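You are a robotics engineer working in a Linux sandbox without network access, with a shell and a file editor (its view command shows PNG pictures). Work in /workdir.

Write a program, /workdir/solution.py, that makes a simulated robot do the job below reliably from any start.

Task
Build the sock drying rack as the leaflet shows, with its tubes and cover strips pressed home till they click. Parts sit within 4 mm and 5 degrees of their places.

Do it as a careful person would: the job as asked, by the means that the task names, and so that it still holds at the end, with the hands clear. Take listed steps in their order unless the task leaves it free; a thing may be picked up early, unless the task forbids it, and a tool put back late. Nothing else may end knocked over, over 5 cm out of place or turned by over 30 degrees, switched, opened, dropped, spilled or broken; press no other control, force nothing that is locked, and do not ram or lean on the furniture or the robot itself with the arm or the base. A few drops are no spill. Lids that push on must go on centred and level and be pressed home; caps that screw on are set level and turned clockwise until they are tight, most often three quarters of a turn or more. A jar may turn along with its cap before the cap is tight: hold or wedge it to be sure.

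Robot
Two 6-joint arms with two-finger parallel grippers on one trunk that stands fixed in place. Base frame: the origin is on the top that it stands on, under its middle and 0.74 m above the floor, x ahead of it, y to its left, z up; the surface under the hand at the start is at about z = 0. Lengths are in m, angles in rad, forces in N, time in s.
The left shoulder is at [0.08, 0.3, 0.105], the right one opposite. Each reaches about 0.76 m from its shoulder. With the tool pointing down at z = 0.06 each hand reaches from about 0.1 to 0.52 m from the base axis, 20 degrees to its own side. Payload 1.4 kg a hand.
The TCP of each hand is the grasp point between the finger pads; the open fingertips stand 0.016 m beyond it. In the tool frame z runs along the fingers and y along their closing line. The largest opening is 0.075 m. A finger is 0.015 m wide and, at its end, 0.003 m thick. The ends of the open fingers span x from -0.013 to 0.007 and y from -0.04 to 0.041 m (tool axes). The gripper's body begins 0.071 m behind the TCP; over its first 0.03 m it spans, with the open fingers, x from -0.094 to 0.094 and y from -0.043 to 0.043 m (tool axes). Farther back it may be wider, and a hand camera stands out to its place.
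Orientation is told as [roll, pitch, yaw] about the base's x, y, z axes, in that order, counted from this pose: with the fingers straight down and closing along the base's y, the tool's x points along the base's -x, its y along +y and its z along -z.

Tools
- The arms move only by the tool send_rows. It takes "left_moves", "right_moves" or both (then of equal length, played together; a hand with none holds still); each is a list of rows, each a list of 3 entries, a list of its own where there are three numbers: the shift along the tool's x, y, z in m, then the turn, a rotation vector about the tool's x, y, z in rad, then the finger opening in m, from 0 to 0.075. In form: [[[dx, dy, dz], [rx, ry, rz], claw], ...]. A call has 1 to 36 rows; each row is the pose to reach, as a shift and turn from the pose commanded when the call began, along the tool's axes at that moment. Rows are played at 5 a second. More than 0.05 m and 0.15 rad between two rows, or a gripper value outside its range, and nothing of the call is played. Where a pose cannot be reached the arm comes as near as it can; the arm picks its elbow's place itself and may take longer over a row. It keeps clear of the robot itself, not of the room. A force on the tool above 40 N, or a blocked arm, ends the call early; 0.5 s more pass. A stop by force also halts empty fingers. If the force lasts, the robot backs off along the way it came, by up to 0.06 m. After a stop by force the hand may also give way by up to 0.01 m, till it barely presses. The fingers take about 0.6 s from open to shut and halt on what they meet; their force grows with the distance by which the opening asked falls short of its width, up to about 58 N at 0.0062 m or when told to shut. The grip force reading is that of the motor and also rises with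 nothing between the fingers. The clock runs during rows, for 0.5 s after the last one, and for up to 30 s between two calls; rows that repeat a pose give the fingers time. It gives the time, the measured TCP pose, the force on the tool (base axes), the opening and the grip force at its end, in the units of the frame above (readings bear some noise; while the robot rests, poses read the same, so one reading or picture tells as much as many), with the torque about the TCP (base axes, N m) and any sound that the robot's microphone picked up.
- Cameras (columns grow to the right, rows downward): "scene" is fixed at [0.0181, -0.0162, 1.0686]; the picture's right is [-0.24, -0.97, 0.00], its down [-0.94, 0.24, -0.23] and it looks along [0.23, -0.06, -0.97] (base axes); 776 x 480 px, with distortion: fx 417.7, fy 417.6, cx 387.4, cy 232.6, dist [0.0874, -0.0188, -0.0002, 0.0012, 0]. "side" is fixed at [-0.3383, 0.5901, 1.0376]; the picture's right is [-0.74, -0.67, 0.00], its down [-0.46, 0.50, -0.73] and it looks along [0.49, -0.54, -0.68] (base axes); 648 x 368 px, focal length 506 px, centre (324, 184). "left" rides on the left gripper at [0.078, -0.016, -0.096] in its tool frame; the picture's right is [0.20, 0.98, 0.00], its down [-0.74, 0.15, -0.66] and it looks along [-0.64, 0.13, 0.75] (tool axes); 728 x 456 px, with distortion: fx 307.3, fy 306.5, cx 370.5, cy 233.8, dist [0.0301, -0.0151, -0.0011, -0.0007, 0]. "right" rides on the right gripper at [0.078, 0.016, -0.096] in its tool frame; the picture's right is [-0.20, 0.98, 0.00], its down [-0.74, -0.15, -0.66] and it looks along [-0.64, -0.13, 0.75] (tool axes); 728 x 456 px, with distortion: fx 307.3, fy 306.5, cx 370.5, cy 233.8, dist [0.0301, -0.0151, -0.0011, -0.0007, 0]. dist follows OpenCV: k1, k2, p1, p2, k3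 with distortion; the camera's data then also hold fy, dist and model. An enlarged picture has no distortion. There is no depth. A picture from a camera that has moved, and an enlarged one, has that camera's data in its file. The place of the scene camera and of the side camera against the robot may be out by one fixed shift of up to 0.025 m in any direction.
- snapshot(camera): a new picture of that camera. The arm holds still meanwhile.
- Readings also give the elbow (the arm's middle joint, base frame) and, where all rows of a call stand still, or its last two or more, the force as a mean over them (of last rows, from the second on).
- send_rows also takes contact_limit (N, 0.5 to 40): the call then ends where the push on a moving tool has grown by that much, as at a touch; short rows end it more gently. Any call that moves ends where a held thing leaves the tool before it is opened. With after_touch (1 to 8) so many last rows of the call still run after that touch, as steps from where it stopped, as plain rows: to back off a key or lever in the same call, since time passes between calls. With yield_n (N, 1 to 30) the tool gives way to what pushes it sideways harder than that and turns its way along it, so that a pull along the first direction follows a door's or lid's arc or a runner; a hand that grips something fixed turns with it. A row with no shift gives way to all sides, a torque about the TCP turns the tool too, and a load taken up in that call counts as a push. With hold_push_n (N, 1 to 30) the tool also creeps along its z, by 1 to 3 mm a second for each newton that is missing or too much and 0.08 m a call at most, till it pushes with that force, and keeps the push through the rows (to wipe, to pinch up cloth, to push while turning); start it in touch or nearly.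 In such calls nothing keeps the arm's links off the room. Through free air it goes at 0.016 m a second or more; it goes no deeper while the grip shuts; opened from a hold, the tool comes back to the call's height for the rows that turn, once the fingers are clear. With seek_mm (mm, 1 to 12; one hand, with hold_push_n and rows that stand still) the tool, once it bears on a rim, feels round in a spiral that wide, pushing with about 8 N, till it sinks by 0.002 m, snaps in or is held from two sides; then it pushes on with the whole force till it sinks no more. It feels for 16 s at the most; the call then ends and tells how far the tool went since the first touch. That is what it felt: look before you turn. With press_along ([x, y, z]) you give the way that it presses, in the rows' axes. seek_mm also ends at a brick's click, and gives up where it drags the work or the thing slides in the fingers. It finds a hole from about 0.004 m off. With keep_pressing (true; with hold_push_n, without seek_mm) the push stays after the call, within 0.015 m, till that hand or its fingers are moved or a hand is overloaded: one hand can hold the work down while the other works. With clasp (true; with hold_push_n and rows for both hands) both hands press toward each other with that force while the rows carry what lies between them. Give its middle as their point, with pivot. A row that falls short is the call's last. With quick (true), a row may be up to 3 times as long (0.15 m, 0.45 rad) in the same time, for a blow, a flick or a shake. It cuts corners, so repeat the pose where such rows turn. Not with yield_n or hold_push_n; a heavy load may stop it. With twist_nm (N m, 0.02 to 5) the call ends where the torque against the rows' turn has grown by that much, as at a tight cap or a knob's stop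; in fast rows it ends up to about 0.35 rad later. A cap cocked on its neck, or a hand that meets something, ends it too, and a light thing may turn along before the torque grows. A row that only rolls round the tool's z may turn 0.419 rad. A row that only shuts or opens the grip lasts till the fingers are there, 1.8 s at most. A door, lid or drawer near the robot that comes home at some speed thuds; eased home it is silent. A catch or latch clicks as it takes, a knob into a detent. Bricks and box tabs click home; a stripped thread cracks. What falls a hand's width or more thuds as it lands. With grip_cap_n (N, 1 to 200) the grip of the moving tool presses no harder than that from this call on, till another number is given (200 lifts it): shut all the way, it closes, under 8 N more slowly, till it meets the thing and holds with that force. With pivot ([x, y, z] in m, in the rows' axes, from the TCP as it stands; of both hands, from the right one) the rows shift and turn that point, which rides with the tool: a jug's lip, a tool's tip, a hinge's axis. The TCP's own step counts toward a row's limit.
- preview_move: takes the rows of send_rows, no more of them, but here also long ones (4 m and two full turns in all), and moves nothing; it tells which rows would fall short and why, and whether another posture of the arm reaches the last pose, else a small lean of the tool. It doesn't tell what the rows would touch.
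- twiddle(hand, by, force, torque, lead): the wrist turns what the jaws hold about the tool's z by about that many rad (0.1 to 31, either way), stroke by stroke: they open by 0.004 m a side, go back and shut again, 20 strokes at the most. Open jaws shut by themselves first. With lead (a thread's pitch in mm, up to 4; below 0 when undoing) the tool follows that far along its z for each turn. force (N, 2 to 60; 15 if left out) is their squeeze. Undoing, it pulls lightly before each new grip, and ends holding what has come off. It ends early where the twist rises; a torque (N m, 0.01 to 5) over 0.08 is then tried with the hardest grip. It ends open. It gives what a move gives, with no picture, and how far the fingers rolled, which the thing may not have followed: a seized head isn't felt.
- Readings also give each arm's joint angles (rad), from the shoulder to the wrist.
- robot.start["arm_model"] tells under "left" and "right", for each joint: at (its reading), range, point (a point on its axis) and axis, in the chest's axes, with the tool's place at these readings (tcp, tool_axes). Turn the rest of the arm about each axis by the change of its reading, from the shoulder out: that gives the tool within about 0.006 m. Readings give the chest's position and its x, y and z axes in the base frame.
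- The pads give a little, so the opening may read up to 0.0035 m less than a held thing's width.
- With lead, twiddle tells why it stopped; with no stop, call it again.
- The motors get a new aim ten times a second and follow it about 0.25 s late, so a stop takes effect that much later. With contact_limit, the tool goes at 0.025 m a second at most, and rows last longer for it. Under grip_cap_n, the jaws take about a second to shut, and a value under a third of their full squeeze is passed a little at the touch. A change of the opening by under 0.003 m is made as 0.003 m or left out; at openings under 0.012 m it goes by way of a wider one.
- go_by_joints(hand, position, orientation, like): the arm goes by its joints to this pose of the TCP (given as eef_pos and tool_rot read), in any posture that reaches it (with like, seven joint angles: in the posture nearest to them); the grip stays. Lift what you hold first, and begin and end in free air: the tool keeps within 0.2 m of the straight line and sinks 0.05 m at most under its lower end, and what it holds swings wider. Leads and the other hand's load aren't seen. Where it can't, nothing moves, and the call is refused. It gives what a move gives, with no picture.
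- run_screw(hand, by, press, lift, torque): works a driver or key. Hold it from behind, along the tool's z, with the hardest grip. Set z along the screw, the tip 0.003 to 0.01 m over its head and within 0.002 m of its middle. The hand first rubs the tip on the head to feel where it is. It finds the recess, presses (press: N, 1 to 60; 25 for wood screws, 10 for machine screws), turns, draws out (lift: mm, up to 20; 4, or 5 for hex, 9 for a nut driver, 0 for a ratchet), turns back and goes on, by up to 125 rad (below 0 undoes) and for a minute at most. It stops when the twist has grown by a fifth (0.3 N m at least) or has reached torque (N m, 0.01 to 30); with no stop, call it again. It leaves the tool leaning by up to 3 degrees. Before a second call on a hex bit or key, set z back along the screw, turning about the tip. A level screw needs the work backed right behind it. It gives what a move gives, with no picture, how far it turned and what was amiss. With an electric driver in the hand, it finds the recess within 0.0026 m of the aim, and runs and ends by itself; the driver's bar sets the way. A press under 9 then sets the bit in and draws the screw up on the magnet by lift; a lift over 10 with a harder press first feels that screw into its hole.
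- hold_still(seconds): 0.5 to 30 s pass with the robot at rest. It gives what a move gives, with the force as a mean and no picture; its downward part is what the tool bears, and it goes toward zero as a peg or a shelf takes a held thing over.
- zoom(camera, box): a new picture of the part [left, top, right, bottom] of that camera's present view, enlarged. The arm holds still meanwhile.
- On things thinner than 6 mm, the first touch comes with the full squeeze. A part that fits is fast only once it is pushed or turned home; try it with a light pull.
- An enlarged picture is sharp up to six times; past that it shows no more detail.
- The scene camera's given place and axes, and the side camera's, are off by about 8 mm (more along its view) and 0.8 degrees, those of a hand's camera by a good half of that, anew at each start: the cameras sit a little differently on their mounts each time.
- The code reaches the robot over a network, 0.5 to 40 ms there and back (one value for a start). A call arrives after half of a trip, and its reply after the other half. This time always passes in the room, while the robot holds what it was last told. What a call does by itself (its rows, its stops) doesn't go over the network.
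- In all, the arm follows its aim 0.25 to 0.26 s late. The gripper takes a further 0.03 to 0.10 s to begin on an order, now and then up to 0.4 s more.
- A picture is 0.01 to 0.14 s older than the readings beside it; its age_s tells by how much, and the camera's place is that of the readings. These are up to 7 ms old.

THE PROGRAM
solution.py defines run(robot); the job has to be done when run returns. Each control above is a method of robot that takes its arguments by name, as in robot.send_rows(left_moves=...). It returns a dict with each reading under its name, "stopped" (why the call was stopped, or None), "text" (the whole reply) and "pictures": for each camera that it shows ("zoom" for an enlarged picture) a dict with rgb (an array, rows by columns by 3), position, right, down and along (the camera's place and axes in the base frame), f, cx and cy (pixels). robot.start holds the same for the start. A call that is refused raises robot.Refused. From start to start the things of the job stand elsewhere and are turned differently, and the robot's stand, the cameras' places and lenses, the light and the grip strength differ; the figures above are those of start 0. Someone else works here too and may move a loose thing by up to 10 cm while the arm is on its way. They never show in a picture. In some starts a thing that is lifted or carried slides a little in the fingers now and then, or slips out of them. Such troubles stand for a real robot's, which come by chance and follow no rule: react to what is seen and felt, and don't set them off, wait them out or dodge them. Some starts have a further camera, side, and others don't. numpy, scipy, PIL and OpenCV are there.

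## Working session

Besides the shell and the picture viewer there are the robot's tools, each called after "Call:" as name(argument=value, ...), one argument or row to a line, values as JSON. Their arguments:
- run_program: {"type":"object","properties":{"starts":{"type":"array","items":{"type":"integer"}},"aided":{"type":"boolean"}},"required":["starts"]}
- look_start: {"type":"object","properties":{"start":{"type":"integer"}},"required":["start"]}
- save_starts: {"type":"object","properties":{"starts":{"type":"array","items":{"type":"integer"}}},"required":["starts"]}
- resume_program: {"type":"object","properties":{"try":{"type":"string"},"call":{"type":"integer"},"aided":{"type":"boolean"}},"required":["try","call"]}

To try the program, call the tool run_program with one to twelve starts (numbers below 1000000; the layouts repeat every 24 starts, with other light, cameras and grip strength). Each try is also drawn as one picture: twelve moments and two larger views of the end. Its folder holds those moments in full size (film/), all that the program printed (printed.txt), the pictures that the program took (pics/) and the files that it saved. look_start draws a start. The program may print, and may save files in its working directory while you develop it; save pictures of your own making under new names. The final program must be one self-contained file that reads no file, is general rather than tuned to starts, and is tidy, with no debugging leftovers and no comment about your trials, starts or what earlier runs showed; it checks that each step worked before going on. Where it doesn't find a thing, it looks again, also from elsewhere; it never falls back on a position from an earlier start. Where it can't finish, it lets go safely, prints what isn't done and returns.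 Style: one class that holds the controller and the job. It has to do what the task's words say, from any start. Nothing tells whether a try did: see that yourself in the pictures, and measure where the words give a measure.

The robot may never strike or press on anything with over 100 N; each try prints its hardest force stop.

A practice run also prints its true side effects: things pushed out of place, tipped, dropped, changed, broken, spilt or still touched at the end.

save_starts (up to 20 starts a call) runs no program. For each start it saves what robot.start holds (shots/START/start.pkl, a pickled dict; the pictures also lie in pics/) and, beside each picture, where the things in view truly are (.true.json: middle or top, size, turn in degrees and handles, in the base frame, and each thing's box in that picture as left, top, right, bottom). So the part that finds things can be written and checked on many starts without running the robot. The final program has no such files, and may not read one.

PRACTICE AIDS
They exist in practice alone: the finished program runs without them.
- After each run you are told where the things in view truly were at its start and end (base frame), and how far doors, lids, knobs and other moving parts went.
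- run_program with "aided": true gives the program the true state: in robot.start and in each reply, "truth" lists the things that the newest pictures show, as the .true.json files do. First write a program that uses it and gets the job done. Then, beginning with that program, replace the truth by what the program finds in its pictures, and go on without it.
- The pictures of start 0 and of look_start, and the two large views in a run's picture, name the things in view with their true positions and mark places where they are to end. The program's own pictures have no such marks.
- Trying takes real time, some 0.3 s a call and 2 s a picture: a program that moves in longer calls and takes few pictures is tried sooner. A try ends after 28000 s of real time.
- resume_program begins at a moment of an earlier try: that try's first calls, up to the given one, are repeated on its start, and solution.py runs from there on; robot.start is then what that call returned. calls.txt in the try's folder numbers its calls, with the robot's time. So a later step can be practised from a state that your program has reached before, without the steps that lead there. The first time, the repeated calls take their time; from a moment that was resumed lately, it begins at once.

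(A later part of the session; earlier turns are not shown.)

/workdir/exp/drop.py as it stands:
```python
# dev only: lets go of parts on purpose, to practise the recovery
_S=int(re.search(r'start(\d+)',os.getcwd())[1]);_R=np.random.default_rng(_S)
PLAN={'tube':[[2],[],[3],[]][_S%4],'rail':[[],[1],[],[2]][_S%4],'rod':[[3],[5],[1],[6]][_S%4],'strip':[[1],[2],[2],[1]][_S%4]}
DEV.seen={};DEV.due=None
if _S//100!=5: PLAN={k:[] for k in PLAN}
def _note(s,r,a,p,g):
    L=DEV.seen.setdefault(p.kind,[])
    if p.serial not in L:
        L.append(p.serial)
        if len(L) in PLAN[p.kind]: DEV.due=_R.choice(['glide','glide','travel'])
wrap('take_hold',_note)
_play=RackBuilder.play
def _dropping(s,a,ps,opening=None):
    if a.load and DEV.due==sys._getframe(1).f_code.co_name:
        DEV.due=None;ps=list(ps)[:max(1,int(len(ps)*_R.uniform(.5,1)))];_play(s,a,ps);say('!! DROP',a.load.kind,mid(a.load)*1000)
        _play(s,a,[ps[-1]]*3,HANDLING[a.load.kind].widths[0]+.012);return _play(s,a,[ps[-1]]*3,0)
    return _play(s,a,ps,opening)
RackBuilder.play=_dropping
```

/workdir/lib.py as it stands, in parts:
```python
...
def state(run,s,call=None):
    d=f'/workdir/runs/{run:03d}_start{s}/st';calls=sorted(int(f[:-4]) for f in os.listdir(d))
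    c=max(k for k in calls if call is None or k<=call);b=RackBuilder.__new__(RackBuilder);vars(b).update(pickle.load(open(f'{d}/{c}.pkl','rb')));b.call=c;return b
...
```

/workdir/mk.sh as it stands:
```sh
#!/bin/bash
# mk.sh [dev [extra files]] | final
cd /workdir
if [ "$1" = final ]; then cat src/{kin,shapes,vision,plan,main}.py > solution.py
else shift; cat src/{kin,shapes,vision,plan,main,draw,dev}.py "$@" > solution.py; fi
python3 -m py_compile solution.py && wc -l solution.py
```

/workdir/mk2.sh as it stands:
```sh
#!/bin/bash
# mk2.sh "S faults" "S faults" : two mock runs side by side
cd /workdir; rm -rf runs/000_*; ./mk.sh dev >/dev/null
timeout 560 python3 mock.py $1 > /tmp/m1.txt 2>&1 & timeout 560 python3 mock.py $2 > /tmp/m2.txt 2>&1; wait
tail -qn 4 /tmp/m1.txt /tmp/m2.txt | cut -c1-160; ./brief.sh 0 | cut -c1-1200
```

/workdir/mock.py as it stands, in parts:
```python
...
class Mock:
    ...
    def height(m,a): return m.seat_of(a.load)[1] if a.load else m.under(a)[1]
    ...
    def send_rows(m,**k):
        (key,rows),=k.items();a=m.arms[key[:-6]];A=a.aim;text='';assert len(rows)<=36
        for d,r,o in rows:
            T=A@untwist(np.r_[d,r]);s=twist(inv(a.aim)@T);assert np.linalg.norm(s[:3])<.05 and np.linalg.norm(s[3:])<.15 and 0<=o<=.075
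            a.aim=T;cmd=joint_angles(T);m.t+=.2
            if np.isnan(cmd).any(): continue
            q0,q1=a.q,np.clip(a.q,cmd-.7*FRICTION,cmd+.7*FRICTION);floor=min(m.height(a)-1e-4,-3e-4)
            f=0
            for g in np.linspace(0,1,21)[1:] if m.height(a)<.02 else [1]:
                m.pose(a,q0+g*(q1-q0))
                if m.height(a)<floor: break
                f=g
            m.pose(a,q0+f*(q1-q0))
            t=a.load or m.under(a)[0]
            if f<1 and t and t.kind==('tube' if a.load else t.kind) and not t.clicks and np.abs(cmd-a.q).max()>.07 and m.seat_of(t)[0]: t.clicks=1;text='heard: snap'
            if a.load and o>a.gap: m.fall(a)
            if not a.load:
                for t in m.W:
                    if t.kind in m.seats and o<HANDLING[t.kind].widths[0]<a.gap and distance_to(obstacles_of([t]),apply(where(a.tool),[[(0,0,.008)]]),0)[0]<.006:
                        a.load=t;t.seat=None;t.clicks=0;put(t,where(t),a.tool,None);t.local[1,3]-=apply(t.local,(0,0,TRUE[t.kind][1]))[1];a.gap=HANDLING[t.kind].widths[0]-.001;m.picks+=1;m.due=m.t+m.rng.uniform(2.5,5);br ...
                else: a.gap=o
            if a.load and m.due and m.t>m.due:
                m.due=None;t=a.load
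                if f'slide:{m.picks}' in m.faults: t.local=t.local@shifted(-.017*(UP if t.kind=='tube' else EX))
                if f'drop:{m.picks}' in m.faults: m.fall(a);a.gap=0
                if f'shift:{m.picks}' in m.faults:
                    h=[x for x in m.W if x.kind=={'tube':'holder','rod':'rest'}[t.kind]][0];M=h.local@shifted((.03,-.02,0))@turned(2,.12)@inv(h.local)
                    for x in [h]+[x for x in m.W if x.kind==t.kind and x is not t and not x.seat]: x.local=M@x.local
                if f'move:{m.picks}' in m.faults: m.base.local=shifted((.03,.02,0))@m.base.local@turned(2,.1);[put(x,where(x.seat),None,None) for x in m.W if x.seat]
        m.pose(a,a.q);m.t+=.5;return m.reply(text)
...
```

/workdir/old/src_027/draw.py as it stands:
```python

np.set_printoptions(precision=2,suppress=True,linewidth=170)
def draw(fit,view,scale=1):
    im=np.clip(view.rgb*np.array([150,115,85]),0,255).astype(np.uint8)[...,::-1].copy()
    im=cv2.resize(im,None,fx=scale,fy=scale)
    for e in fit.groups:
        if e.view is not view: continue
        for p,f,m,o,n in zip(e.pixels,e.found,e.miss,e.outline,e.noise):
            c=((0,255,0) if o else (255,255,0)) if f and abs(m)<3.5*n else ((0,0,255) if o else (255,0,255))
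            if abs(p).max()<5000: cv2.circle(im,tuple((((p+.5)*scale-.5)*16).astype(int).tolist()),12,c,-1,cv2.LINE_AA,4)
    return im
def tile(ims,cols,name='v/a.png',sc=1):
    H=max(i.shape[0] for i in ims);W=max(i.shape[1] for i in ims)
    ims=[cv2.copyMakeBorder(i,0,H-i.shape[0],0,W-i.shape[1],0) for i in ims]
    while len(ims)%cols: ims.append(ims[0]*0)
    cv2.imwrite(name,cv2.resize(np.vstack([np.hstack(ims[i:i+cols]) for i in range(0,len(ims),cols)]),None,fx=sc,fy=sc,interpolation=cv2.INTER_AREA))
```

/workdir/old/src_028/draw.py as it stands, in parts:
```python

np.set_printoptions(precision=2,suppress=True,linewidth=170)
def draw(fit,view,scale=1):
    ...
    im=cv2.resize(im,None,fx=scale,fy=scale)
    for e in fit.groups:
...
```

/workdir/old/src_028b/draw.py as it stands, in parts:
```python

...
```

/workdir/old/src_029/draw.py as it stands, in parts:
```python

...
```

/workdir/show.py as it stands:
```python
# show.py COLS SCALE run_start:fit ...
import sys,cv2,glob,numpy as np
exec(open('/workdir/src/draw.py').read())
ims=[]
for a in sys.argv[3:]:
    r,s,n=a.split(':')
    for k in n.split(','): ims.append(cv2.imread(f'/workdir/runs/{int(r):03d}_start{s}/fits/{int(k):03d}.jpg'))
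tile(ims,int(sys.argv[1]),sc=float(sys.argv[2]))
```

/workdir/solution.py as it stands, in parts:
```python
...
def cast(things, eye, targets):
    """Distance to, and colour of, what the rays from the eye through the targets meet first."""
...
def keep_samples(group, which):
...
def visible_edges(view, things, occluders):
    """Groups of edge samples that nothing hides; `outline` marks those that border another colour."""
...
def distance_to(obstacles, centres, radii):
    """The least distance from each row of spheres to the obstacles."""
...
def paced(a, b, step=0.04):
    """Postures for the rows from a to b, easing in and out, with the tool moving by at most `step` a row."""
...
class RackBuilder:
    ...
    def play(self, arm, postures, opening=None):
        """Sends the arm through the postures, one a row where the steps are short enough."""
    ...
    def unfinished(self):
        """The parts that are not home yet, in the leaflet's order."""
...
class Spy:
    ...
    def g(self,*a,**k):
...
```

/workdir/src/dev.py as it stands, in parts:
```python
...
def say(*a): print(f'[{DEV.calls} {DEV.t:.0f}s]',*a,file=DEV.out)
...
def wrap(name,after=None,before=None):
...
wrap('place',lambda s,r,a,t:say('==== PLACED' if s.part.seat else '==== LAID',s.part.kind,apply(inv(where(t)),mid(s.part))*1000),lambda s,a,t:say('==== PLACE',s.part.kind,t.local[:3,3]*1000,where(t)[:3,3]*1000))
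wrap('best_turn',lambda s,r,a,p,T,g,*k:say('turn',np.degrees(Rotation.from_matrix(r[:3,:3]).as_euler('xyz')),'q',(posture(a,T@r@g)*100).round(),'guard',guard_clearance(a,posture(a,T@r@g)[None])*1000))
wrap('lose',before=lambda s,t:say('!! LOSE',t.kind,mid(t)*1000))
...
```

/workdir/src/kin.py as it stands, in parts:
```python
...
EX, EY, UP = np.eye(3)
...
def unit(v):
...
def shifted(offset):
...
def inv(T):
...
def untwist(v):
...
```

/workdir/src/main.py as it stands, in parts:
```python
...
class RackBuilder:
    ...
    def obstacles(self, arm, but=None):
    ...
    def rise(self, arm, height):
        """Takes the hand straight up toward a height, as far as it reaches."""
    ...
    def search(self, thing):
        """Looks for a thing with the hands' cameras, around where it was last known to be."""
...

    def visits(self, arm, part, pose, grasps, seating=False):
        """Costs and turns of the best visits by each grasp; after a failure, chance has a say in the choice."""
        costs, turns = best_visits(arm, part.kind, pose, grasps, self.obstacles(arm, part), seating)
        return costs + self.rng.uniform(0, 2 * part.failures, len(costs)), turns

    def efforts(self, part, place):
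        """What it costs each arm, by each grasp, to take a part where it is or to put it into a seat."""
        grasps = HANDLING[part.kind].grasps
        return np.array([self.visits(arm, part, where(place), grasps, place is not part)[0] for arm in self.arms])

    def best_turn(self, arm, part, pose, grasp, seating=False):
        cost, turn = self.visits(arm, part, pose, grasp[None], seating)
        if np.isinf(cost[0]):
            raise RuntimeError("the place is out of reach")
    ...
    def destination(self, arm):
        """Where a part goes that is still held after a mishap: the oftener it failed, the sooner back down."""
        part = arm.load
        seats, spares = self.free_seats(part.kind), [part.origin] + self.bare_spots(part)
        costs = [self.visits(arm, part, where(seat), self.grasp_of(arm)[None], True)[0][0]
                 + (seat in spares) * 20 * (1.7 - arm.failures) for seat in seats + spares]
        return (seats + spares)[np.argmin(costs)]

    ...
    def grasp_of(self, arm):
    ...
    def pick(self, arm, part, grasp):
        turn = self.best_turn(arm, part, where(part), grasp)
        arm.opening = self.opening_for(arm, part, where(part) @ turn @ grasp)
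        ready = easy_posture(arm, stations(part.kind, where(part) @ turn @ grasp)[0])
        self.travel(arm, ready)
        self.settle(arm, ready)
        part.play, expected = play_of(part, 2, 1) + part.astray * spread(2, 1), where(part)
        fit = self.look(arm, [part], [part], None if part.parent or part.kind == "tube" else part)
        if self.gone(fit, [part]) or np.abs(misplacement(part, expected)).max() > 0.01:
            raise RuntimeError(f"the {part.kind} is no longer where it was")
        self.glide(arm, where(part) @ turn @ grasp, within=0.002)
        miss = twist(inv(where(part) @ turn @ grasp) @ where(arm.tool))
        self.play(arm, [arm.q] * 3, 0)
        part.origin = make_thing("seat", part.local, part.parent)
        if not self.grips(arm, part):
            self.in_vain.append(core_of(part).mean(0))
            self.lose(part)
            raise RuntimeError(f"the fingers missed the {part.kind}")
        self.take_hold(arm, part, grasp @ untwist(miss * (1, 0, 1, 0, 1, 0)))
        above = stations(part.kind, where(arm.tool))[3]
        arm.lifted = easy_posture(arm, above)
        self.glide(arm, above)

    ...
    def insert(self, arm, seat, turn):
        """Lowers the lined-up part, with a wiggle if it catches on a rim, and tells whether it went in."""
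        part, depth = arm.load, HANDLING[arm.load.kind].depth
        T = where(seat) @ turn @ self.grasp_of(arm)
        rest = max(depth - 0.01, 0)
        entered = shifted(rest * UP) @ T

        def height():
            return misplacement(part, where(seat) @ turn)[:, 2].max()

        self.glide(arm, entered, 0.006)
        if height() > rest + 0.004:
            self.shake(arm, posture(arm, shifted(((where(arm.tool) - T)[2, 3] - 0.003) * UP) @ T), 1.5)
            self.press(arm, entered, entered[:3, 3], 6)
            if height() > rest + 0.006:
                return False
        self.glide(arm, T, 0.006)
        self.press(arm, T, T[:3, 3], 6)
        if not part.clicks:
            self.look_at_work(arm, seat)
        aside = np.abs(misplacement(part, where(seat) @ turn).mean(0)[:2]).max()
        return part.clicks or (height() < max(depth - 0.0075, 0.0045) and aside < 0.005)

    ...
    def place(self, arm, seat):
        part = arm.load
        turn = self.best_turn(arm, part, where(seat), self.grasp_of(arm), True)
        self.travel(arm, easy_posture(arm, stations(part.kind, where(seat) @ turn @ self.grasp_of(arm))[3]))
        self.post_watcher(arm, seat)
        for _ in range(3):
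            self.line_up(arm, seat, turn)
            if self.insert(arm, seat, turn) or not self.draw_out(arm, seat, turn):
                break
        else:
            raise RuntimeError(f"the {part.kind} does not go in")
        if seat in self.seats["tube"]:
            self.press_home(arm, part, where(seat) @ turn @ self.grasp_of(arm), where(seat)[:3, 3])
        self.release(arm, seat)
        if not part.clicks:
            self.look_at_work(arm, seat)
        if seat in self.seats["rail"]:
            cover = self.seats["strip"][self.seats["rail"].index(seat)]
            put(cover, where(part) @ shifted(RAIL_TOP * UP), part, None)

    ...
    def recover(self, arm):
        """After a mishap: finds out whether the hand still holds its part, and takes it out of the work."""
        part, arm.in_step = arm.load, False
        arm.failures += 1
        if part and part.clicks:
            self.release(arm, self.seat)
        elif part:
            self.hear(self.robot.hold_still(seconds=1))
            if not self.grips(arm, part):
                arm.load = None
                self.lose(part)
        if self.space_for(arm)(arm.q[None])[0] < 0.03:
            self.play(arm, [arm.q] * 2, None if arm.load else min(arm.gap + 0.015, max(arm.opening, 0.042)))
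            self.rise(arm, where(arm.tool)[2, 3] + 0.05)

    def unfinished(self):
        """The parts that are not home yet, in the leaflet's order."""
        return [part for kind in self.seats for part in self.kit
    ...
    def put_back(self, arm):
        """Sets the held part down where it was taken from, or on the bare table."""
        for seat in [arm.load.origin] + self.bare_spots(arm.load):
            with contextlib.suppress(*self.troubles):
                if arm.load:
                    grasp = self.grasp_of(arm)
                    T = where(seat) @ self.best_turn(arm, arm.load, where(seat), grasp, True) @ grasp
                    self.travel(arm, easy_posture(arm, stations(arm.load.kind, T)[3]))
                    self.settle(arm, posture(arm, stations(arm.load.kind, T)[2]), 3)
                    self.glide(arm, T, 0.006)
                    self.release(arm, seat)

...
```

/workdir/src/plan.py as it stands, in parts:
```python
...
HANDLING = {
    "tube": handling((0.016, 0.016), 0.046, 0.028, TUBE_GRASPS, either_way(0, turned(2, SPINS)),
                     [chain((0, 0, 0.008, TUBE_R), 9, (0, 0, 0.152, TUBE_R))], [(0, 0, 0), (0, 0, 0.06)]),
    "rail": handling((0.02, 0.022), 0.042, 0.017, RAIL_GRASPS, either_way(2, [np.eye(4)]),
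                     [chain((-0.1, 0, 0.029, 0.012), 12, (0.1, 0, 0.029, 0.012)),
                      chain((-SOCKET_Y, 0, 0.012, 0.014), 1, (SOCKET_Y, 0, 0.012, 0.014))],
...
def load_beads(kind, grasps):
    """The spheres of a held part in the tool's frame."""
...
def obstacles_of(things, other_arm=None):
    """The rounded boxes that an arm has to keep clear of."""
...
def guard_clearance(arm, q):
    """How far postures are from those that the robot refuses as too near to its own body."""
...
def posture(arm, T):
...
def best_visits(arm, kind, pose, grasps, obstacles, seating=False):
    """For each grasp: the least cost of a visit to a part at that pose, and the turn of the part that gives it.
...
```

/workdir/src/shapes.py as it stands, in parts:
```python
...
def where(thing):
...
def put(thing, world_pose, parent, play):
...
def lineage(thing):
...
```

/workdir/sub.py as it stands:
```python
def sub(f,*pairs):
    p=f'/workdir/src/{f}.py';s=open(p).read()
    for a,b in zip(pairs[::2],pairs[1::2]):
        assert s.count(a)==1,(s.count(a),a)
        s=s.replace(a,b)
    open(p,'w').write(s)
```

```bash
cd /workdir && PYTHONPATH=. python3 - <<'E'
from sub import sub
sub('main','''    def visits(self, arm, part, pose, grasps, seating=False):
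        """Costs and turns of the best visits by each grasp; after a failure, chance has a say in the choice."""
        costs, turns = best_visits(arm, part.kind, pose, grasps, self.obstacles(arm, part), seating)
''','''    def visits(self, arm, part, place, grasps):
        """Costs and turns of the best visits by each grasp, to the part or to a seat for it. Over the table, a held
        part may be let go a little early. After a failure, chance has a say in the choice."""
        pose = shifted(0.005 * UP * bool(arm.load and not place.parent)) @ where(place)
        costs, turns = best_visits(arm, part.kind, pose, grasps, self.obstacles(arm, part), place is not part)
''','''        grasps = HANDLING[part.kind].grasps
        return np.array([self.visits(arm, part, where(place), grasps, place is not part)[0] for arm in self.arms])

    def best_turn(self, arm, part, pose, grasp, seating=False):
        cost, turn = self.visits(arm, part, pose, grasp[None], seating)
''','''        return np.array([self.visits(arm, part, place, HANDLING[part.kind].grasps)[0] for arm in self.arms])

    def best_turn(self, arm, part, place, grasp):
        cost, turn = self.visits(arm, part, place, grasp[None])
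''','self.visits(arm, part, where(seat), self.grasp_of(arm)[None], True)[0][0]','self.visits(arm, part, seat, self.grasp_of(arm)[None])[0][0]',
'self.best_turn(arm, part, where(part), grasp)','self.best_turn(arm, part, part, grasp)',
'self.best_turn(arm, part, where(seat), self.grasp_of(arm), True)','self.best_turn(arm, part, seat, self.grasp_of(arm))',
'self.best_turn(arm, arm.load, where(seat), grasp, True)','self.best_turn(arm, arm.load, seat, grasp)',
'return part.clicks or (height()','return part.clicks or not seat.parent or (height()',
'''            self.rise(arm, where(arm.tool)[2, 3] + 0.05)
''','''            self.rise(arm, where(arm.tool)[2, 3] + 0.05)
        if arm.load and arm.failures > 3:
            self.put_back(arm)
''')
sub('dev',"""lambda s,r,a,p,T,g,*k:say('turn',np.degrees(Rotation.from_matrix(r[:3,:3]).as_euler('xyz')),'q',(posture(a,T@r@g)*100).round(),'guard',guard_clearance(a,posture(a,T@r@g)[None])*1000))""",
"""lambda s,r,a,p,T,g:say('turn',np.degrees(Rotation.from_matrix(r[:3,:3]).as_euler('xyz')),'q',(posture(a,where(T)@r@g)*100).round(),'guard',guard_clearance(a,posture(a,where(T)@r@g)[None])*1000))
wrap('opening_for',lambda s,r,a,p,T:r>HANDLING[p.kind].opening+.001 and say('!! wide',round(r*1000)))
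wrap('put_back',before=lambda s,a:say('!! PUTBACK'))""")
s=open('mock.py').read()
a="put(t,where(t),a.tool,None);t.local[1,3]-="
assert s.count(a)==1
s=s.replace(a,"put(t,where(t),a.tool,None);u=t.local[:3,2 if t.kind=='tube' else 0];t.local=untwist(np.r_[0,0,0,unit(np.cross(u,u*(1,0,1)))*np.arcsin(abs(u[1]))])@t.local;t.local[1,3]-=")
open('mock.py','w').write(s)
E
grep -n "best_turn\|\.visits(" t24.py t30.py | cut -c1-200; ./mk2.sh "13 drop:5 slide:14" "11 drop:13 slide:2" | cut -c1-900
```

```text
t24.py:26:                c=b.visits(arm,part,where(part),grasp[None])[0][0]+b.visits(arm,part,where(seat),grasp[None],True)[0][0]
t24.py:27:                T=where(part)@b.best_turn(arm,part,where(part),grasp)@grasp;arm.opening=HANDLING[kind].opening
t24.py:29:                T=where(seat)@b.best_turn(arm,part,where(seat),grasp,True)@grasp
the rail has slipped out of the fingers
real 131 cpu 127 {'send_rows': (387, 7), 'snapshotscene': (21, 1), 'zoomscene': (115, 8), 'snapshotleft': (62, 6), 'snapshotright': (27, 3), 'zoomright': (41, 4
mock 13 seated 14 clicks 6
the fingers missed the strip
Not done: strip
real 220 cpu 215 {'send_rows': (441, 7), 'snapshotscene': (32, 1), 'zoomscene': (183, 14), 'snapshotleft': (9, 1), 'snapshotright': (89, 10), 'zoomleft': (60, 7
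mock 11 seated 13 clicks 5
000_start11 57:r-tube*. 99:r-tube*. 141:r-tube*. 187:r-tube M M*. 263:r-rail. 304:r-rail <304 wide 58>. 344:r-rod. 387:r-rod. 427:r-rod. 470:r-rod. 513:r-rod. 553:r-rod. 596:r-strip <604 the strip has slipped out of the fingers > <605 LOSE strip [ 374.9 -362.1  388.7]> 620:r-strip. P* 677:r-strip <683 LOSE strip [ 171.6 -554.3   29.2]> <683 the fingers missed the strip > 698:r-strip <704 LOSE strip [ 174.1 -558.5   21.1]> <704 the fingers missed the strip > 721:r-strip <727 LOSE strip [ 170.3 -552.9   21.7]> <727 the fingers missed the strip > 742:r-strip <748 LOSE strip [ 171.7 -553.1   21. ]> <748 the fingers missed the strip > 765:r-strip <771 LOSE strip [ 172.9 -555.1   21.4]> <771 the fingers missed the strip > 788:r-strip <794 LOSE strip [ 177.1 -560.5   13.1]> <794 the fingers missed the strip > 811:r-strip <820 LOSE strip [ 173.6 -555.8   16. ]> <820 the fingers missed the strip 
000_start13 55:l-tube*. 98:l-tube*. 141:r-tube*. 181:r-tube nw*. 213:l-rail <225 the rail has slipped out of the fingers > <226 LOSE rail [426.7 248.3 227.3]> 247:r-rail <247 wide 70>. 288:l-rail. 329:l-rod. 368:l-rod. 408:l-rod. 446:l-rod. 484:l-rod. 522:l-rod. 560:l-strip. P* 618:r-strip <618 wide 54> nw. P*
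```

```bash
cd /workdir && sed -i 's/b.visits(arm,part,where(part),grasp\[None\])/b.visits(arm,part,part,grasp[None])/; s/b.visits(arm,part,where(seat),grasp\[None\],True)/b.visits(arm,part,seat,grasp[None])/; s/b.best_turn(arm,part,where(part),grasp)/b.best_turn(arm,part,part,grasp)/; s/b.best_turn(arm,part,where(seat),grasp,True)/b.best_turn(arm,part,seat,grasp)/' t24.py; ./seg.sh 0 11 187 222 | grep -vE "grip \[|base " | cut -c1-150 | head -26; echo; ./seg.sh 0 11 606 730 | grep -E "locate|PICK|strip true|trail|TROUBLE" | grep -v grip | cut -c1-150 | tail -16
```

```text
187 tube true [386. -307. 86.] tilt 0 err [0.1 0.2 -0. ]
187 tube true [394. -155. 86.] tilt 0 err [-0.1 0. -0. ]
187 tube true [170. -143. 86.] tilt 0 err [0.2 -0.5 0. ]
187 ==== PICK right tube [475. -480.5 85. ] grasp [0. 0. 85.] 15.0
187 turn [0. 0. -108.] q [-41. 65. 106. 115. 1. 4.] guard [153.]
191 tube true [476. -481. 85.] tilt 0 err [0.7 -0.4 -0.2]
191 pick tube [0.2 -0.2 -0.2 0.4 -0.4 -0.2]
195 glide [0.5 -0.2 -2.6 0.8 1.3 -1.3] F 0 gap 0.046 trail [0.2 0.9 2.7] [0.1 0.2 2.7] [0.1 0.1 2.7] [0.1 0.1 2.7]
197 glide [-0.1 0. 0.3 0.6 1.3 -0. ] F 0 gap 0.015
197 ==== PLACE tube [-112. -76. 6.] [161.1 -294.8 6. ]
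197 turn [0. 0. -24.] q [5. -77. 243. 125. 13. 51.] guard [8.8]
201 watcher True [308.6 38.9 192.5] [-1. -0.3 2.5 -0.1 0.5 1.9]
208 line_up tube [1.7 0.3 37.5 1.2 0.2 37.5]
212 line_up tube [0.7 0.1 36.5 0.5 -0. 36.5]
213 glide [0.4 0.2 -0.8 1.9 -6.6 1.4] F 0 gap 0.015
214 glide [0.5 0.2 0. 1.9 -5.8 1.4] F 0 gap 0.015
215 press 6 [4.2 0.4 0.2 2.5 -20.8 1.4] F None
218 insert tube [5.8 0.7 -0.8 4.6 0.4 -0.8]
218 !! MISS
218 draw_out tube [5.8 0.7 -0.8 4.6 0.4 -0.8]
219 glide [-0.1 -0. 1.3 -0.2 3.8 0. ] F 0 gap 0.015

677 ==== PICK right strip [177.5 -560.6 23.2] grasp [40. -17.5 4.9] 90.0
681 strip true [176. -560. 19.] tilt 90 err [-3.1 5.4 10.2]
682 glide [0.1 -0.9 1.2 -10.9 0.2 6.2] F 0 gap 0.042 trail [-0.6 -0.8 -1.1]
683 !! TROUBLE RuntimeError: the fingers missed the strip IN ['assemble', 'advance', 'pick']
698 locate strip True strip true [176. -560. 19.] tilt 90 err [3.7 -3.8 -2.8]
698 strip true [166. -219. 194.] tilt 0 err [0.6 -0.2 0.4]
698 ==== PICK right strip [178.4 -563.5 16.2] grasp [80. -17.5 4.9] 90.0
702 strip true [176. -560. 19.] tilt 90 err [-0.6 1.2 2.1]
703 glide [1.1 -0.3 1.4 -5.6 -9.3 5.5] F 0 gap 0.042 trail [-1.4 0.3 -1.1]
704 !! TROUBLE RuntimeError: the fingers missed the strip IN ['assemble', 'advance', 'pick']
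721 locate strip True strip true [176. -560. 10.] tilt 90 err [2.1 0.4 5.1]
721 strip true [166. -219. 194.] tilt 0 err [0.6 -0.2 0.4]
721 ==== PICK right strip [176.8 -559.3 15.1] grasp [0. -17.5 4.9] 90.0
725 strip true [176. -560. 10.] tilt 90 err [-4.4 6.8 11.7]
726 glide [-0.1 -0.9 1. -11.9 2.5 4.2] F 0 gap 0.042 trail [-0.7 -0.9 -0.7]
727 !! TROUBLE RuntimeError: the fingers missed the strip IN ['assemble', 'advance', 'pick']
```

```bash
cd /workdir && grep -E "^\[725 " runs/000_start11/log.txt | sed -E 's/ +/ /g' | cut -c1-200; n=$(grep -E "^\[725 .*fit" runs/000_start11/log.txt | head -1 | sed -E 's/.*fit ([0-9]+).*/\1/'); python3 show.py 1 0.8 0:11:$n
```

```text
[725 1189s] fit 196 right: holder 1.00/74 strip 1.00/179 | scene: rail 1.00/19 rod 1.00/24 strip 0.98/42
[725 1189s] link [-0.3 0.1 2. -2. -1.3 -0.4] strip [ 9.4 6.3 1.8 75.3 12.6 0.6]
[725 1189s] strip true [ 176. -560. 10.] tilt 90 est-true [-5.7 7.1 11.7]
[725 1189s] misplaced pick strip [-5.7 7.5 6.9 -7.1 5.3 7.1]
```

View /workdir/v/a.png

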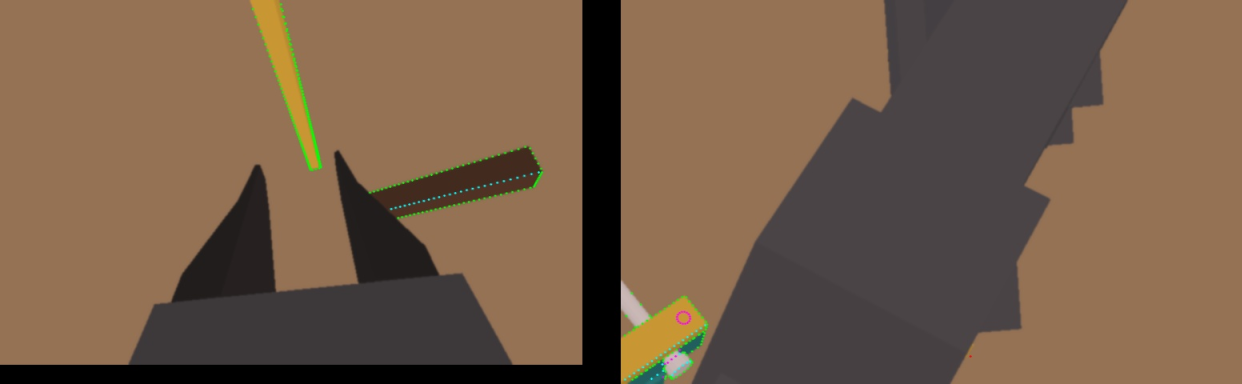

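```bash
cd /workdir && python3 - <<'E'
import glob,re
for d in sorted(glob.glob('/workdir/runs/02[6-9]*')):
    L=open(d+'/log.txt').read().split('\n');lost=set();out=[]
    for i,l in enumerate(L):
        if '!! LOSE' in l: lost.add(l.split('LOSE')[1].split()[0])
        m=re.search(r'misplaced pick (rail|strip)',l)
        if m and m[1] in lost:
            t=re.search(r'true \[(.*?)\] tilt (\S+) est-true \[(.*?)\]',L[i-1]);lost.discard(m[1])
            if t and abs(float(t[3].split()[0]))<30: out.append(f"{m[1][0]} z{t[1].split()[2]} t{t[2]} e{t[3].split()[2]}")
    if out: print(d[-12:],'; '.join(out))
E
```

```text
026_start400 s z5. t0 e-0.6
026_start404 s z27. t90 e-12.; s z27. t90 e-21.
026_start406 r z24. t0 e-0.3
026_start408 s z5. t0 e8.1; s z5. t0 e-0.2; s z5. t0 e-0.2
027_start403 r z24. t0 e-0.7
027_start404 s z5. t0 e-1.
027_start415 s z5. t0 e0.7
027_start419 s z5. t0 e-1.4
028_start404 s z5. t0 e0.6
028_start501 r z24. t0 e-1.; r z26. t92 e4.3
028_start502 s z5. t0 e-2.1; s z5. t0 e-3.2
028_start503 r z24. t0 e-0.5; s z195. t3 e-0.4
028_start505 r z28. t1 e0.1; s z5. t0 e-0.7; s z5. t0 e0.3; s z5. t0 e-1.2
028_start506 s z5. t0 e-0.3; s z5. t0 e-0.6
028_start507 r z49. t15 e0.4; s z5. t0 e-0.
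028_start508 s z5. t0 e-2.9; s z5. t0 e0.8
028_start509 r z12. t99 e1.5; r z12. t99 e0.8; r z24. t0 e-0.5
029_start422 r z24. t0 e-0.6
029_start431 r z24. t0 e-1.; r z24. t0 e-0.8; r z24. t0 e-0.5
```

```bash
cd /workdir && ./mk.sh final && awk 'length>120{print FILENAME": "FNR": "length": "$0}' src/{kin,shapes,vision,plan,main}.py; python3 -m pyflakes solution.py 2>&1 | head; python3 - <<'E'
import ast,re
s=open('/workdir/solution.py').read();t=ast.parse(s)
names=[n.name for n in ast.walk(t) if isinstance(n,ast.FunctionDef)]+[x.id for n in t.body if isinstance(n,ast.Assign) for tg in n.targets for x in ast.walk(tg) if isinstance(x,ast.Name)]
print('unused',[n for n in names if len(re.findall(r'\b'+n+r'\b',s))<2])
print('classes',[n.name for n in ast.walk(t) if isinstance(n,ast.ClassDef)],re.findall(r'\bopen\(|pickle|truth|print\(.*',s))
E
sed -n 22,290p src/shapes.py | grep -nE '"""|#' | cut -c1-150
```

```text
1945 solution.py
src/shapes.py: 89: 121:         for rim in (((s * 0.136, -0.1, 0), (s * 0.14, 0.1, 0.016)), ((-0.135, s * 0.101, 0), (0.135, s * 0.105, 0.016))):
src/vision.py: 219: 121:     """The share of the things' outline, or of all their edges, that the pictures bear out, and the outline's samples."""
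src/vision.py: 257: 123:         for g in (keep_samples(g, g.outline | lengthwise) for g in visible_edges(view, things, things) if g.outline.any()):
src/plan.py: 164: 121:     root = distance_to(obstacles.outer, shoulder[..., 3] + np.linspace(0.05, 0.17, 6)[:, None] * shoulder[..., 2], 0.035)
src/main.py: 192: 121:         self.play(arm, sum((paced(a, b, 0.03 if arm.load else 0.04) for a, b in zip(route, route[1:])), []) + [goal] * 2)
src/main.py: 349: 122:         needed = [self.base] + [lineage(part)[-1] for part in self.unfinished() if part.kind == self.unfinished()[0].kind]
src/main.py: 419: 125:         seen = (np.abs(x) < z) & (y > -0.62 * z) & (y < 0.5 * np.abs(x) - 0.15 * z) & (x * x + y * y + z * z < distance ** 2)
src/main.py: 439: 124:         shown = [np.mean(cast(screens, eye, points)[0] > np.linalg.norm(points - eye, axis=1) - 0.02) for eye in eyes[best]]
python3.13: No module named pyflakes
unused ['run', '__init__']
classes ['RackBuilder'] ['print(trouble)', 'print("Not done:", ", ".join(part.kind for part in self.unfinished()))']
6:    """Evenly spread points between two ends."""
13:    """Edge samples; with a radius they lie on the outline of a cylinder round these points."""
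27:    """A convex solid, which hides what is behind it."""
53:    """A box, grown by a radius, that the arms keep clear of."""
130:    """The leaflet leans back from its lower edge, which lies along x; its back is toward +y."""
135:    """The arms' feet and the camera's pole."""
144:    """What the robot's own check keeps the hands away from."""
153:    """The table and the wall behind it."""
158:    """A finger, in the tool's frame when the hand is shut."""
170:    """What hides the view on each link of an arm, and on its tool with the camera at `eye`."""
188:    """Something rigid, placed in its parent's frame; `play` tells how far that may be wrong."""
213:    """World points that enclose the things."""
218:    """Whether a point lies within a thing's outline, seen along the thing's z."""
223:    """All the things of the job, not yet placed."""
231:    """The places of all parts on the base, in the leaflet's order."""
241:    """What is known of an arm: its posture, its calibration and the things that ride on it."""
```

```bash
cd /workdir && sed -n 86,92p src/shapes.py; PYTHONPATH=. python3 - <<'E'
from sub import sub
sub('shapes','''for rim in (((s * 0.136, -0.1, 0), (s * 0.14, 0.1, 0.016)), ((-0.135''','''for rim in (((s * 0.136, -0.1, 0), (s * 0.14, 0.1, 0.016)),
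                    ((-0.135''')
sub('vision','''that the pictures bear out, and the outline's samples."""''','''that the pictures bear out,
    and the count of the outline's samples."""''',
'''        for g in (keep_samples(g, g.outline | lengthwise) for g in visible_edges(view, things, things) if g.outline.any()):
''','''        for g in (g for g in visible_edges(view, things, things) if g.outline.any()):
            keep_samples(g, g.outline | lengthwise)
''')
sub('plan','''    root = distance_to(obstacles.outer, shoulder[..., 3] + np.linspace(0.05, 0.17, 6)[:, None] * shoulder[..., 2], 0.035)
''','''    root = shoulder[..., 3] + np.linspace(0.05, 0.17, 6)[:, None] * shoulder[..., 2]
''','''    return np.min([distance_to(obstacles, centres, radii), own.min((1, 2)), 3 * root], 0)
''','''    return np.min([distance_to(obstacles, centres, radii), own.min((1, 2)),
                   3 * distance_to(obstacles.outer, root, 0.035)], 0)
''')
sub('main','''        route[0] = arm.command
        self.play(arm, sum((paced(a, b, 0.03 if arm.load else 0.04) for''','''        route[0], step = arm.command, 0.03 if arm.load else 0.04
        self.play(arm, sum((paced(a, b, step) for''',
'''        needed = [self.base] + [lineage(part)[-1] for part in self.unfinished() if part.kind == self.unfinished()[0].kind]
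''','''        due = self.unfinished()
        needed = [self.base] + [lineage(part)[-1] for part in due if part.kind == due[0].kind]
''','''        seen = (np.abs(x) < z) & (y > -0.62 * z) & (y < 0.5 * np.abs(x) - 0.15 * z) & (x * x + y * y + z * z < distance ** 2)
''','''        seen = (np.abs(x) < z) & (y > -0.62 * z) & (y < 0.5 * np.abs(x) - 0.15 * z)
        seen &= x * x + y * y + z * z < distance ** 2
''','''        shown = [np.mean(cast(screens, eye, points)[0] > np.linalg.norm(points - eye, axis=1) - 0.02) for eye in eyes[best]]
''','''        shown = [np.mean(cast(screens, eye, points)[0] > np.linalg.norm(points - eye, axis=1) - 0.02)
                 for eye in eyes[best]]
''')
E
./mk.sh final && awk 'length>120' solution.py | wc -l; rm -rf runs/000_*; (timeout 500 python3 mock.py 3 drop:6 > /tmp/m1.txt 2>&1 & timeout 500 python3 mock.py 20 move:7 > /tmp/m2.txt 2>&1; wait); tail -n 3 /tmp/m1.txt /tmp/m2.txt | cut -c1-150
```

```text
    pieces = hull(corners_of((-0.14, -0.105, 0), (0.14, 0.105, TRAY_FLOOR)))
    pieces += bulk((-0.14, -0.105, 0), (0.14, 0.105, TRAY_FLOOR))
    for s in (-1, 1):
        for rim in (((s * 0.136, -0.1, 0), (s * 0.14, 0.1, 0.016)), ((-0.135, s * 0.101, 0), (0.135, s * 0.105, 0.016))):
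            pieces += hull(corners_of(*rim)) + bulk(*rim)
    for x, y in SOCKETS:
        pieces += cylinder((x, y, TRAY_FLOOR), (x, y, SOCKET_TOP), 0.014, TEAL, 0.003, count=32)
1952 solution.py
0
==> /tmp/m1.txt <==
the rail has slipped out of the fingers
the rail is no longer where it was
mock 3 seated 14 clicks 6

==> /tmp/m2.txt <==
the fingers missed the strip
the fingers missed the strip
mock 20 seated 14 clicks 6
```

```bash
cd /workdir && cat /tmp/m2.txt | cut -c1-100; ./mk2.sh "20 move:7" "20" | tail -2 | sed -E 's/[0-9]+:[lr]-(tube\*|rail|rod)\. //g' | cut -c1-900
```

```text
the rod or its seat is not where it should be
the fingers missed the strip
the fingers missed the strip
the fingers missed the strip
the fingers missed the strip
mock 20 seated 14 clicks 6
mock 20 seated 14 clicks 6
000_start20 527:r-strip. P* 580:r-strip. P*
```

```bash
cd /workdir && ./mk2.sh "20 move:7" "21 slide:13" | tail -2 | sed -E 's/[0-9]+:[lr]-(tube\*|rail|rod)\. //g' | cut -c1-900; n=$(grep -m1 "missed the strip" runs/000_start20/log.txt | sed -E 's/^\[([0-9]+).*/\1/'); ./seg.sh 0 20 $((n-10)) $((n+1)) | cut -c1-170; grep -m3 "locate strip" runs/000_start20/log.txt | cut -c1-150
```

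```text
000_start20 302:l-rod <318 the rod or its seat is not where it should be > <327 LOSE base [193.6   5.   17. ]>. 563:r-strip. P* 613:r-strip laid <651 LOSE strip [ 385.9 -450.1    8.6]> 660:r-strip <666 LOSE strip [ 385.5 -443.2   22.6]> <666 the fingers missed the strip > 681:r-strip <690 LOSE strip [ 383.  -442.2   22.6]> <690 the fingers missed the strip > 705:r-strip <714 LOSE strip [ 383.1 -442.1   20.9]> <714 the fingers missed the strip > 729:r-strip <738 LOSE strip [ 383.9 -442.9   19.1]> <738 the fingers missed the strip > 753:r-strip. P*
000_start21 539:l-strip. P* 595:l-strip. P*
656 strip [0.3 0. 0.7 0.2 5.7 -0. ]
656 strip [4.1 -0. -0. 0.5 0.9 0.4]
656 try strip 0 [275.5 194.6 10. ]
657 ALIGN strip strip [-3. -6. 0. 0. 0. -31.4]
657 strip [-0.8 0.1 0. -20.2 1.9 9.8]
657 strip [0.2 -0. 0.1 -1.7 3.6 0.1]
657 try strip 0.64 [395.6 -443.7 5.1]
658 ALIGN strip strip [0. 9. 0. -0. -0. 94.2]
658 strip [1.4 0. 0.5 -17. -19.4 -0. ]
658 strip [0.1 0.1 -0. -0.1 0. -0.2]
658 try strip 0.99 [389. -446.3 19.3]
659 ALIGN strip strip [9. -0. 0. 0. 0. -31.4]
659 strip [-0.2 -0.9 0. -1.6 -0. 6.2]
659 strip [2. 0.6 -0.1 -17. -0.3 0.2]
659 try strip 0 [202.3 132.8 204.3]
660 ALIGN strip strip [12. 9. -0. 0. -0. 94.2]
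660 strip [1.2 -0. 1.6 7.5 -3.5 0.2]
660 strip [4.6 -0.1 -0.7 -0.8 -0.6 0.5]
660 try strip 0 [197.5 134. 211.1]
660 locate strip True strip true [390. -446. 10.] tilt 90 err [-1.5 -0.6 9.3]
660 strip true [205. 136. 194.] tilt 0 err [0.9 -0.2 0.2]
660 ==== PICK right strip [389. -446.3 19.3] grasp [40. -17.5 4.9] 90.0
660 turn [0. 0. 180.] q [-42. 68. 125. 116. -1. 2.] guard [145.4]
664 strip true [390. -446. 10.] tilt 90 err [-5. 2.5 12.6]
664 pick strip [-3.5 2.7 5. -3.4 3.5 2. ]
665 glide [0.8 -0.1 1.3 -8.2 -5.7 -2.4] F 0 gap 0.042 trail [-0.9 0.2 -1.2]
666 !! LOSE strip [385.5 -443.2 22.6]
666 !! TROUBLE RuntimeError: the fingers missed the strip IN ['assemble', 'advance', 'pick']
[12 21s] locate strip True strip true [ 258. -283.    5.] tilt 0 est-true [-0.5 -0.1  0. ]
[14 21s] locate strip True strip true [ 154. -315.    5.] tilt 0 est-true [-0.6  0.2 -0. ]
[660 1187s] locate strip True strip true [ 390. -446.   10.] tilt 90 est-true [-1.  -0.3  9.3]
```

```bash
cd /workdir && python3 - <<'E'
from lib import *
b=state(0,20,660);p=[t for t in b.kit if t.astray and not t.seat][0]
beads=load_beads(p.kind,inv(shifted((0,0,-.009))@where(p))[None])
print((beads[0,[0,12,13,25]]*1000).round())
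print([(t.kind,round(float(d)*1000,1)) for t in b.things+[b.room] if t is not p for d in distance_to(obstacles_of([t]),beads[...,:3],beads[...,3]) if d<.03])
E
./seg.sh 0 20 620 651 | grep -E "turn|PLACE|LAID|strip true" | cut -c1-140 | tail -7
```

```text
[[ 481. -490.   -4.    5.]
 [ 296. -403.   15.    5.]
 [ 482. -490.    6.    5.]
 [ 297. -403.   25.    5.]]
[('room', -5.0)]
621 ==== PLACE strip [388.2 -445.9 0. ] [388.2 -445.9 0. ]
621 turn [0. 0. 180.] q [-42. 81. 110. 122. -0. 2.] guard [139.6]
628 grip [-0.2 0.2 0.2 -7.9 2.5 -2.2] | 628 strip true [391. -447. 51.] tilt 2 err [-1.7 -1. 0.6]
632 grip [-0.1 0.2 0.2 -8.7 3.7 -2.4] | 632 strip true [391. -446. 23.] tilt 1 err [-1.4 -0.8 0.2]
638 grip [-0.3 0.2 0.3 -8.3 3.8 -2.4] | 638 strip true [390. -446. 2.] tilt 0 err [-1.4 -0.3 0.7]
644 strip true [390. -446. 10.] tilt 90 err [-3.6 -4.3 -1.4]
644 ==== LAID strip [-0.6 4.3 8.6]
```

```bash
cd /workdir && (grep -q "def skidding" src/main.py || PYTHONPATH=. python3 - <<'E'
from sub import sub
sub('main','''def doubt_of_guess(thing):''','''def skidding(bar, shift, turn):
    """Limits, in a lying bar's own axes, for it to skid across and swing round by so many millimetres and degrees."""
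    return {"y": shift, "yaw": turn} if abs(where(bar)[2, 2]) > 0.7 else {"z": shift, "pitch": turn}


def doubt_of_guess(thing):''','''        return {"x": 33, "y": 9, "yaw": 5}''','''        return {"x": 33, **skidding(thing, 9, 5)}''',
'''(thing, {"y": 12, "yaw": 5})''','''(thing, skidding(thing, 12, 5))''')
E
); ./mk2.sh "20 move:7" "11 drop:13 slide:2" | tail -2 | sed -E 's/[0-9]+:[lr]-(tube\*|rail|rod)\. //g' | cut -c1-900
```

```text
000_start11 187:r-tube M M*. 304:r-rail <304 wide 58>. 596:r-strip <604 the strip has slipped out of the fingers > <605 LOSE strip [ 374.9 -362.1  388.7]> 620:r-strip. P* 674:r-strip <683 LOSE strip [ 174.2 -559.4   20.4]> <683 the fingers missed the strip > 700:r-strip <709 LOSE strip [ 174.5 -559.2   11. ]> <709 the fingers missed the strip > 726:r-strip <732 LOSE strip [ 173.2 -559.2   10.8]> <732 the fingers missed the strip > 749:r-strip <758 LOSE strip [ 173.9 -558.2   12.8]> <758 the fingers missed the strip > 775:r-strip <781 LOSE strip [ 175.  -559.9   10.1]> <781 the fingers missed the strip > 798:r-strip <804 LOSE strip [ 173.7 -558.7   10.4]> <804 the fingers missed the strip > 821:r-strip <830 LOSE strip [ 174.5 -558.1   12.2]> <830 the fingers missed the strip >
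000_start20 302:l-rod <318 the rod or its seat is not where it should be > <327 LOSE base [193.6   5.   17. ]>. 563:r-strip. P* 613:r-strip laid <651 LOSE strip [ 385.9 -450.1    8.6]> 660:r-strip <669 LOSE strip [ 383.2 -442.6   17.3]> <669 the fingers missed the strip > 684:r-strip <693 LOSE strip [ 380.2 -439.8   20.6]> <693 the fingers missed the strip > 708:r-strip <717 LOSE strip [ 388.2 -444.8   10.7]> <717 the fingers missed the strip > 732:r-strip <741 LOSE strip [ 388.4 -445.    10.2]> <741 the fingers missed the strip > 756:r-strip <765 LOSE strip [ 383.3 -441.9   15.4]> <765 the fingers missed the strip > 780:r-strip <789 LOSE strip [ 383.1 -440.7   19.3]> <789 the fingers missed the strip > 804:r-strip <808 the strip is no longer where it was > 814:l-strip <814 the place is out of reach >
```

```bash
cd /workdir && python3 - <<'E'
s=open('mock.py').read()
s=s.replace("a.gap=HANDLING[t.kind].widths[0]-.001","a.gap=HANDLING[t.kind].widths[int(abs(t.local[1,2])>.7)]-.001")
open('mock.py','w').write(s)
s=open('exp/drop.py').read()
if '==6' not in s:
    s=s.replace("def _note(","if _S//100==6: PLAN={'tube':[],'rod':[],'rail':[1+_S%2],'strip':[1+_S//2%2]}\ndef _note(").replace("_R.choice(['glide','glide','travel'])","_R.choice(['glide','glide','travel'] if _S<600 else ['glide','travel','travel'])").replace("_R.uniform(.5,1)","_R.uniform(*((.5,1) if _S<600 or sys._getframe(1).f_code.co_name=='glide' else (.1,.9)))")
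open('exp/drop.py','w').write(s)
E
./mk2.sh "20 move:7" "11 drop:13" | tail -2 | sed -E 's/[0-9]+:[lr]-(tube\*|rail|rod)\. //g' | cut -c1-900
```

```text
000_start11 187:r-tube M M M <256 the tube does not go in > M M M <325 the tube does not go in > laid 451:r-rail <451 wide 58>. 694:r-rod <707 the rod has slipped out of the fingers > <708 LOSE rod [ 278.8 -311.5  234.7]> 779:r-strip. P* 829:r-strip. P*
000_start20 302:l-rod <318 the rod or its seat is not where it should be > <327 LOSE base [193.6   5.   17. ]>. 563:r-strip. P* 613:r-strip laid <651 LOSE strip [ 385.9 -450.1    8.6]> 660:r-strip laid 697:r-strip laid 738:r-strip <738 wide 62>. P*
```

```bash
cd /workdir && ./mk.sh dev exp/drop.py && rm -rf old/src_030 && cp -r src old/src_030
```

```text
2095 solution.py
```

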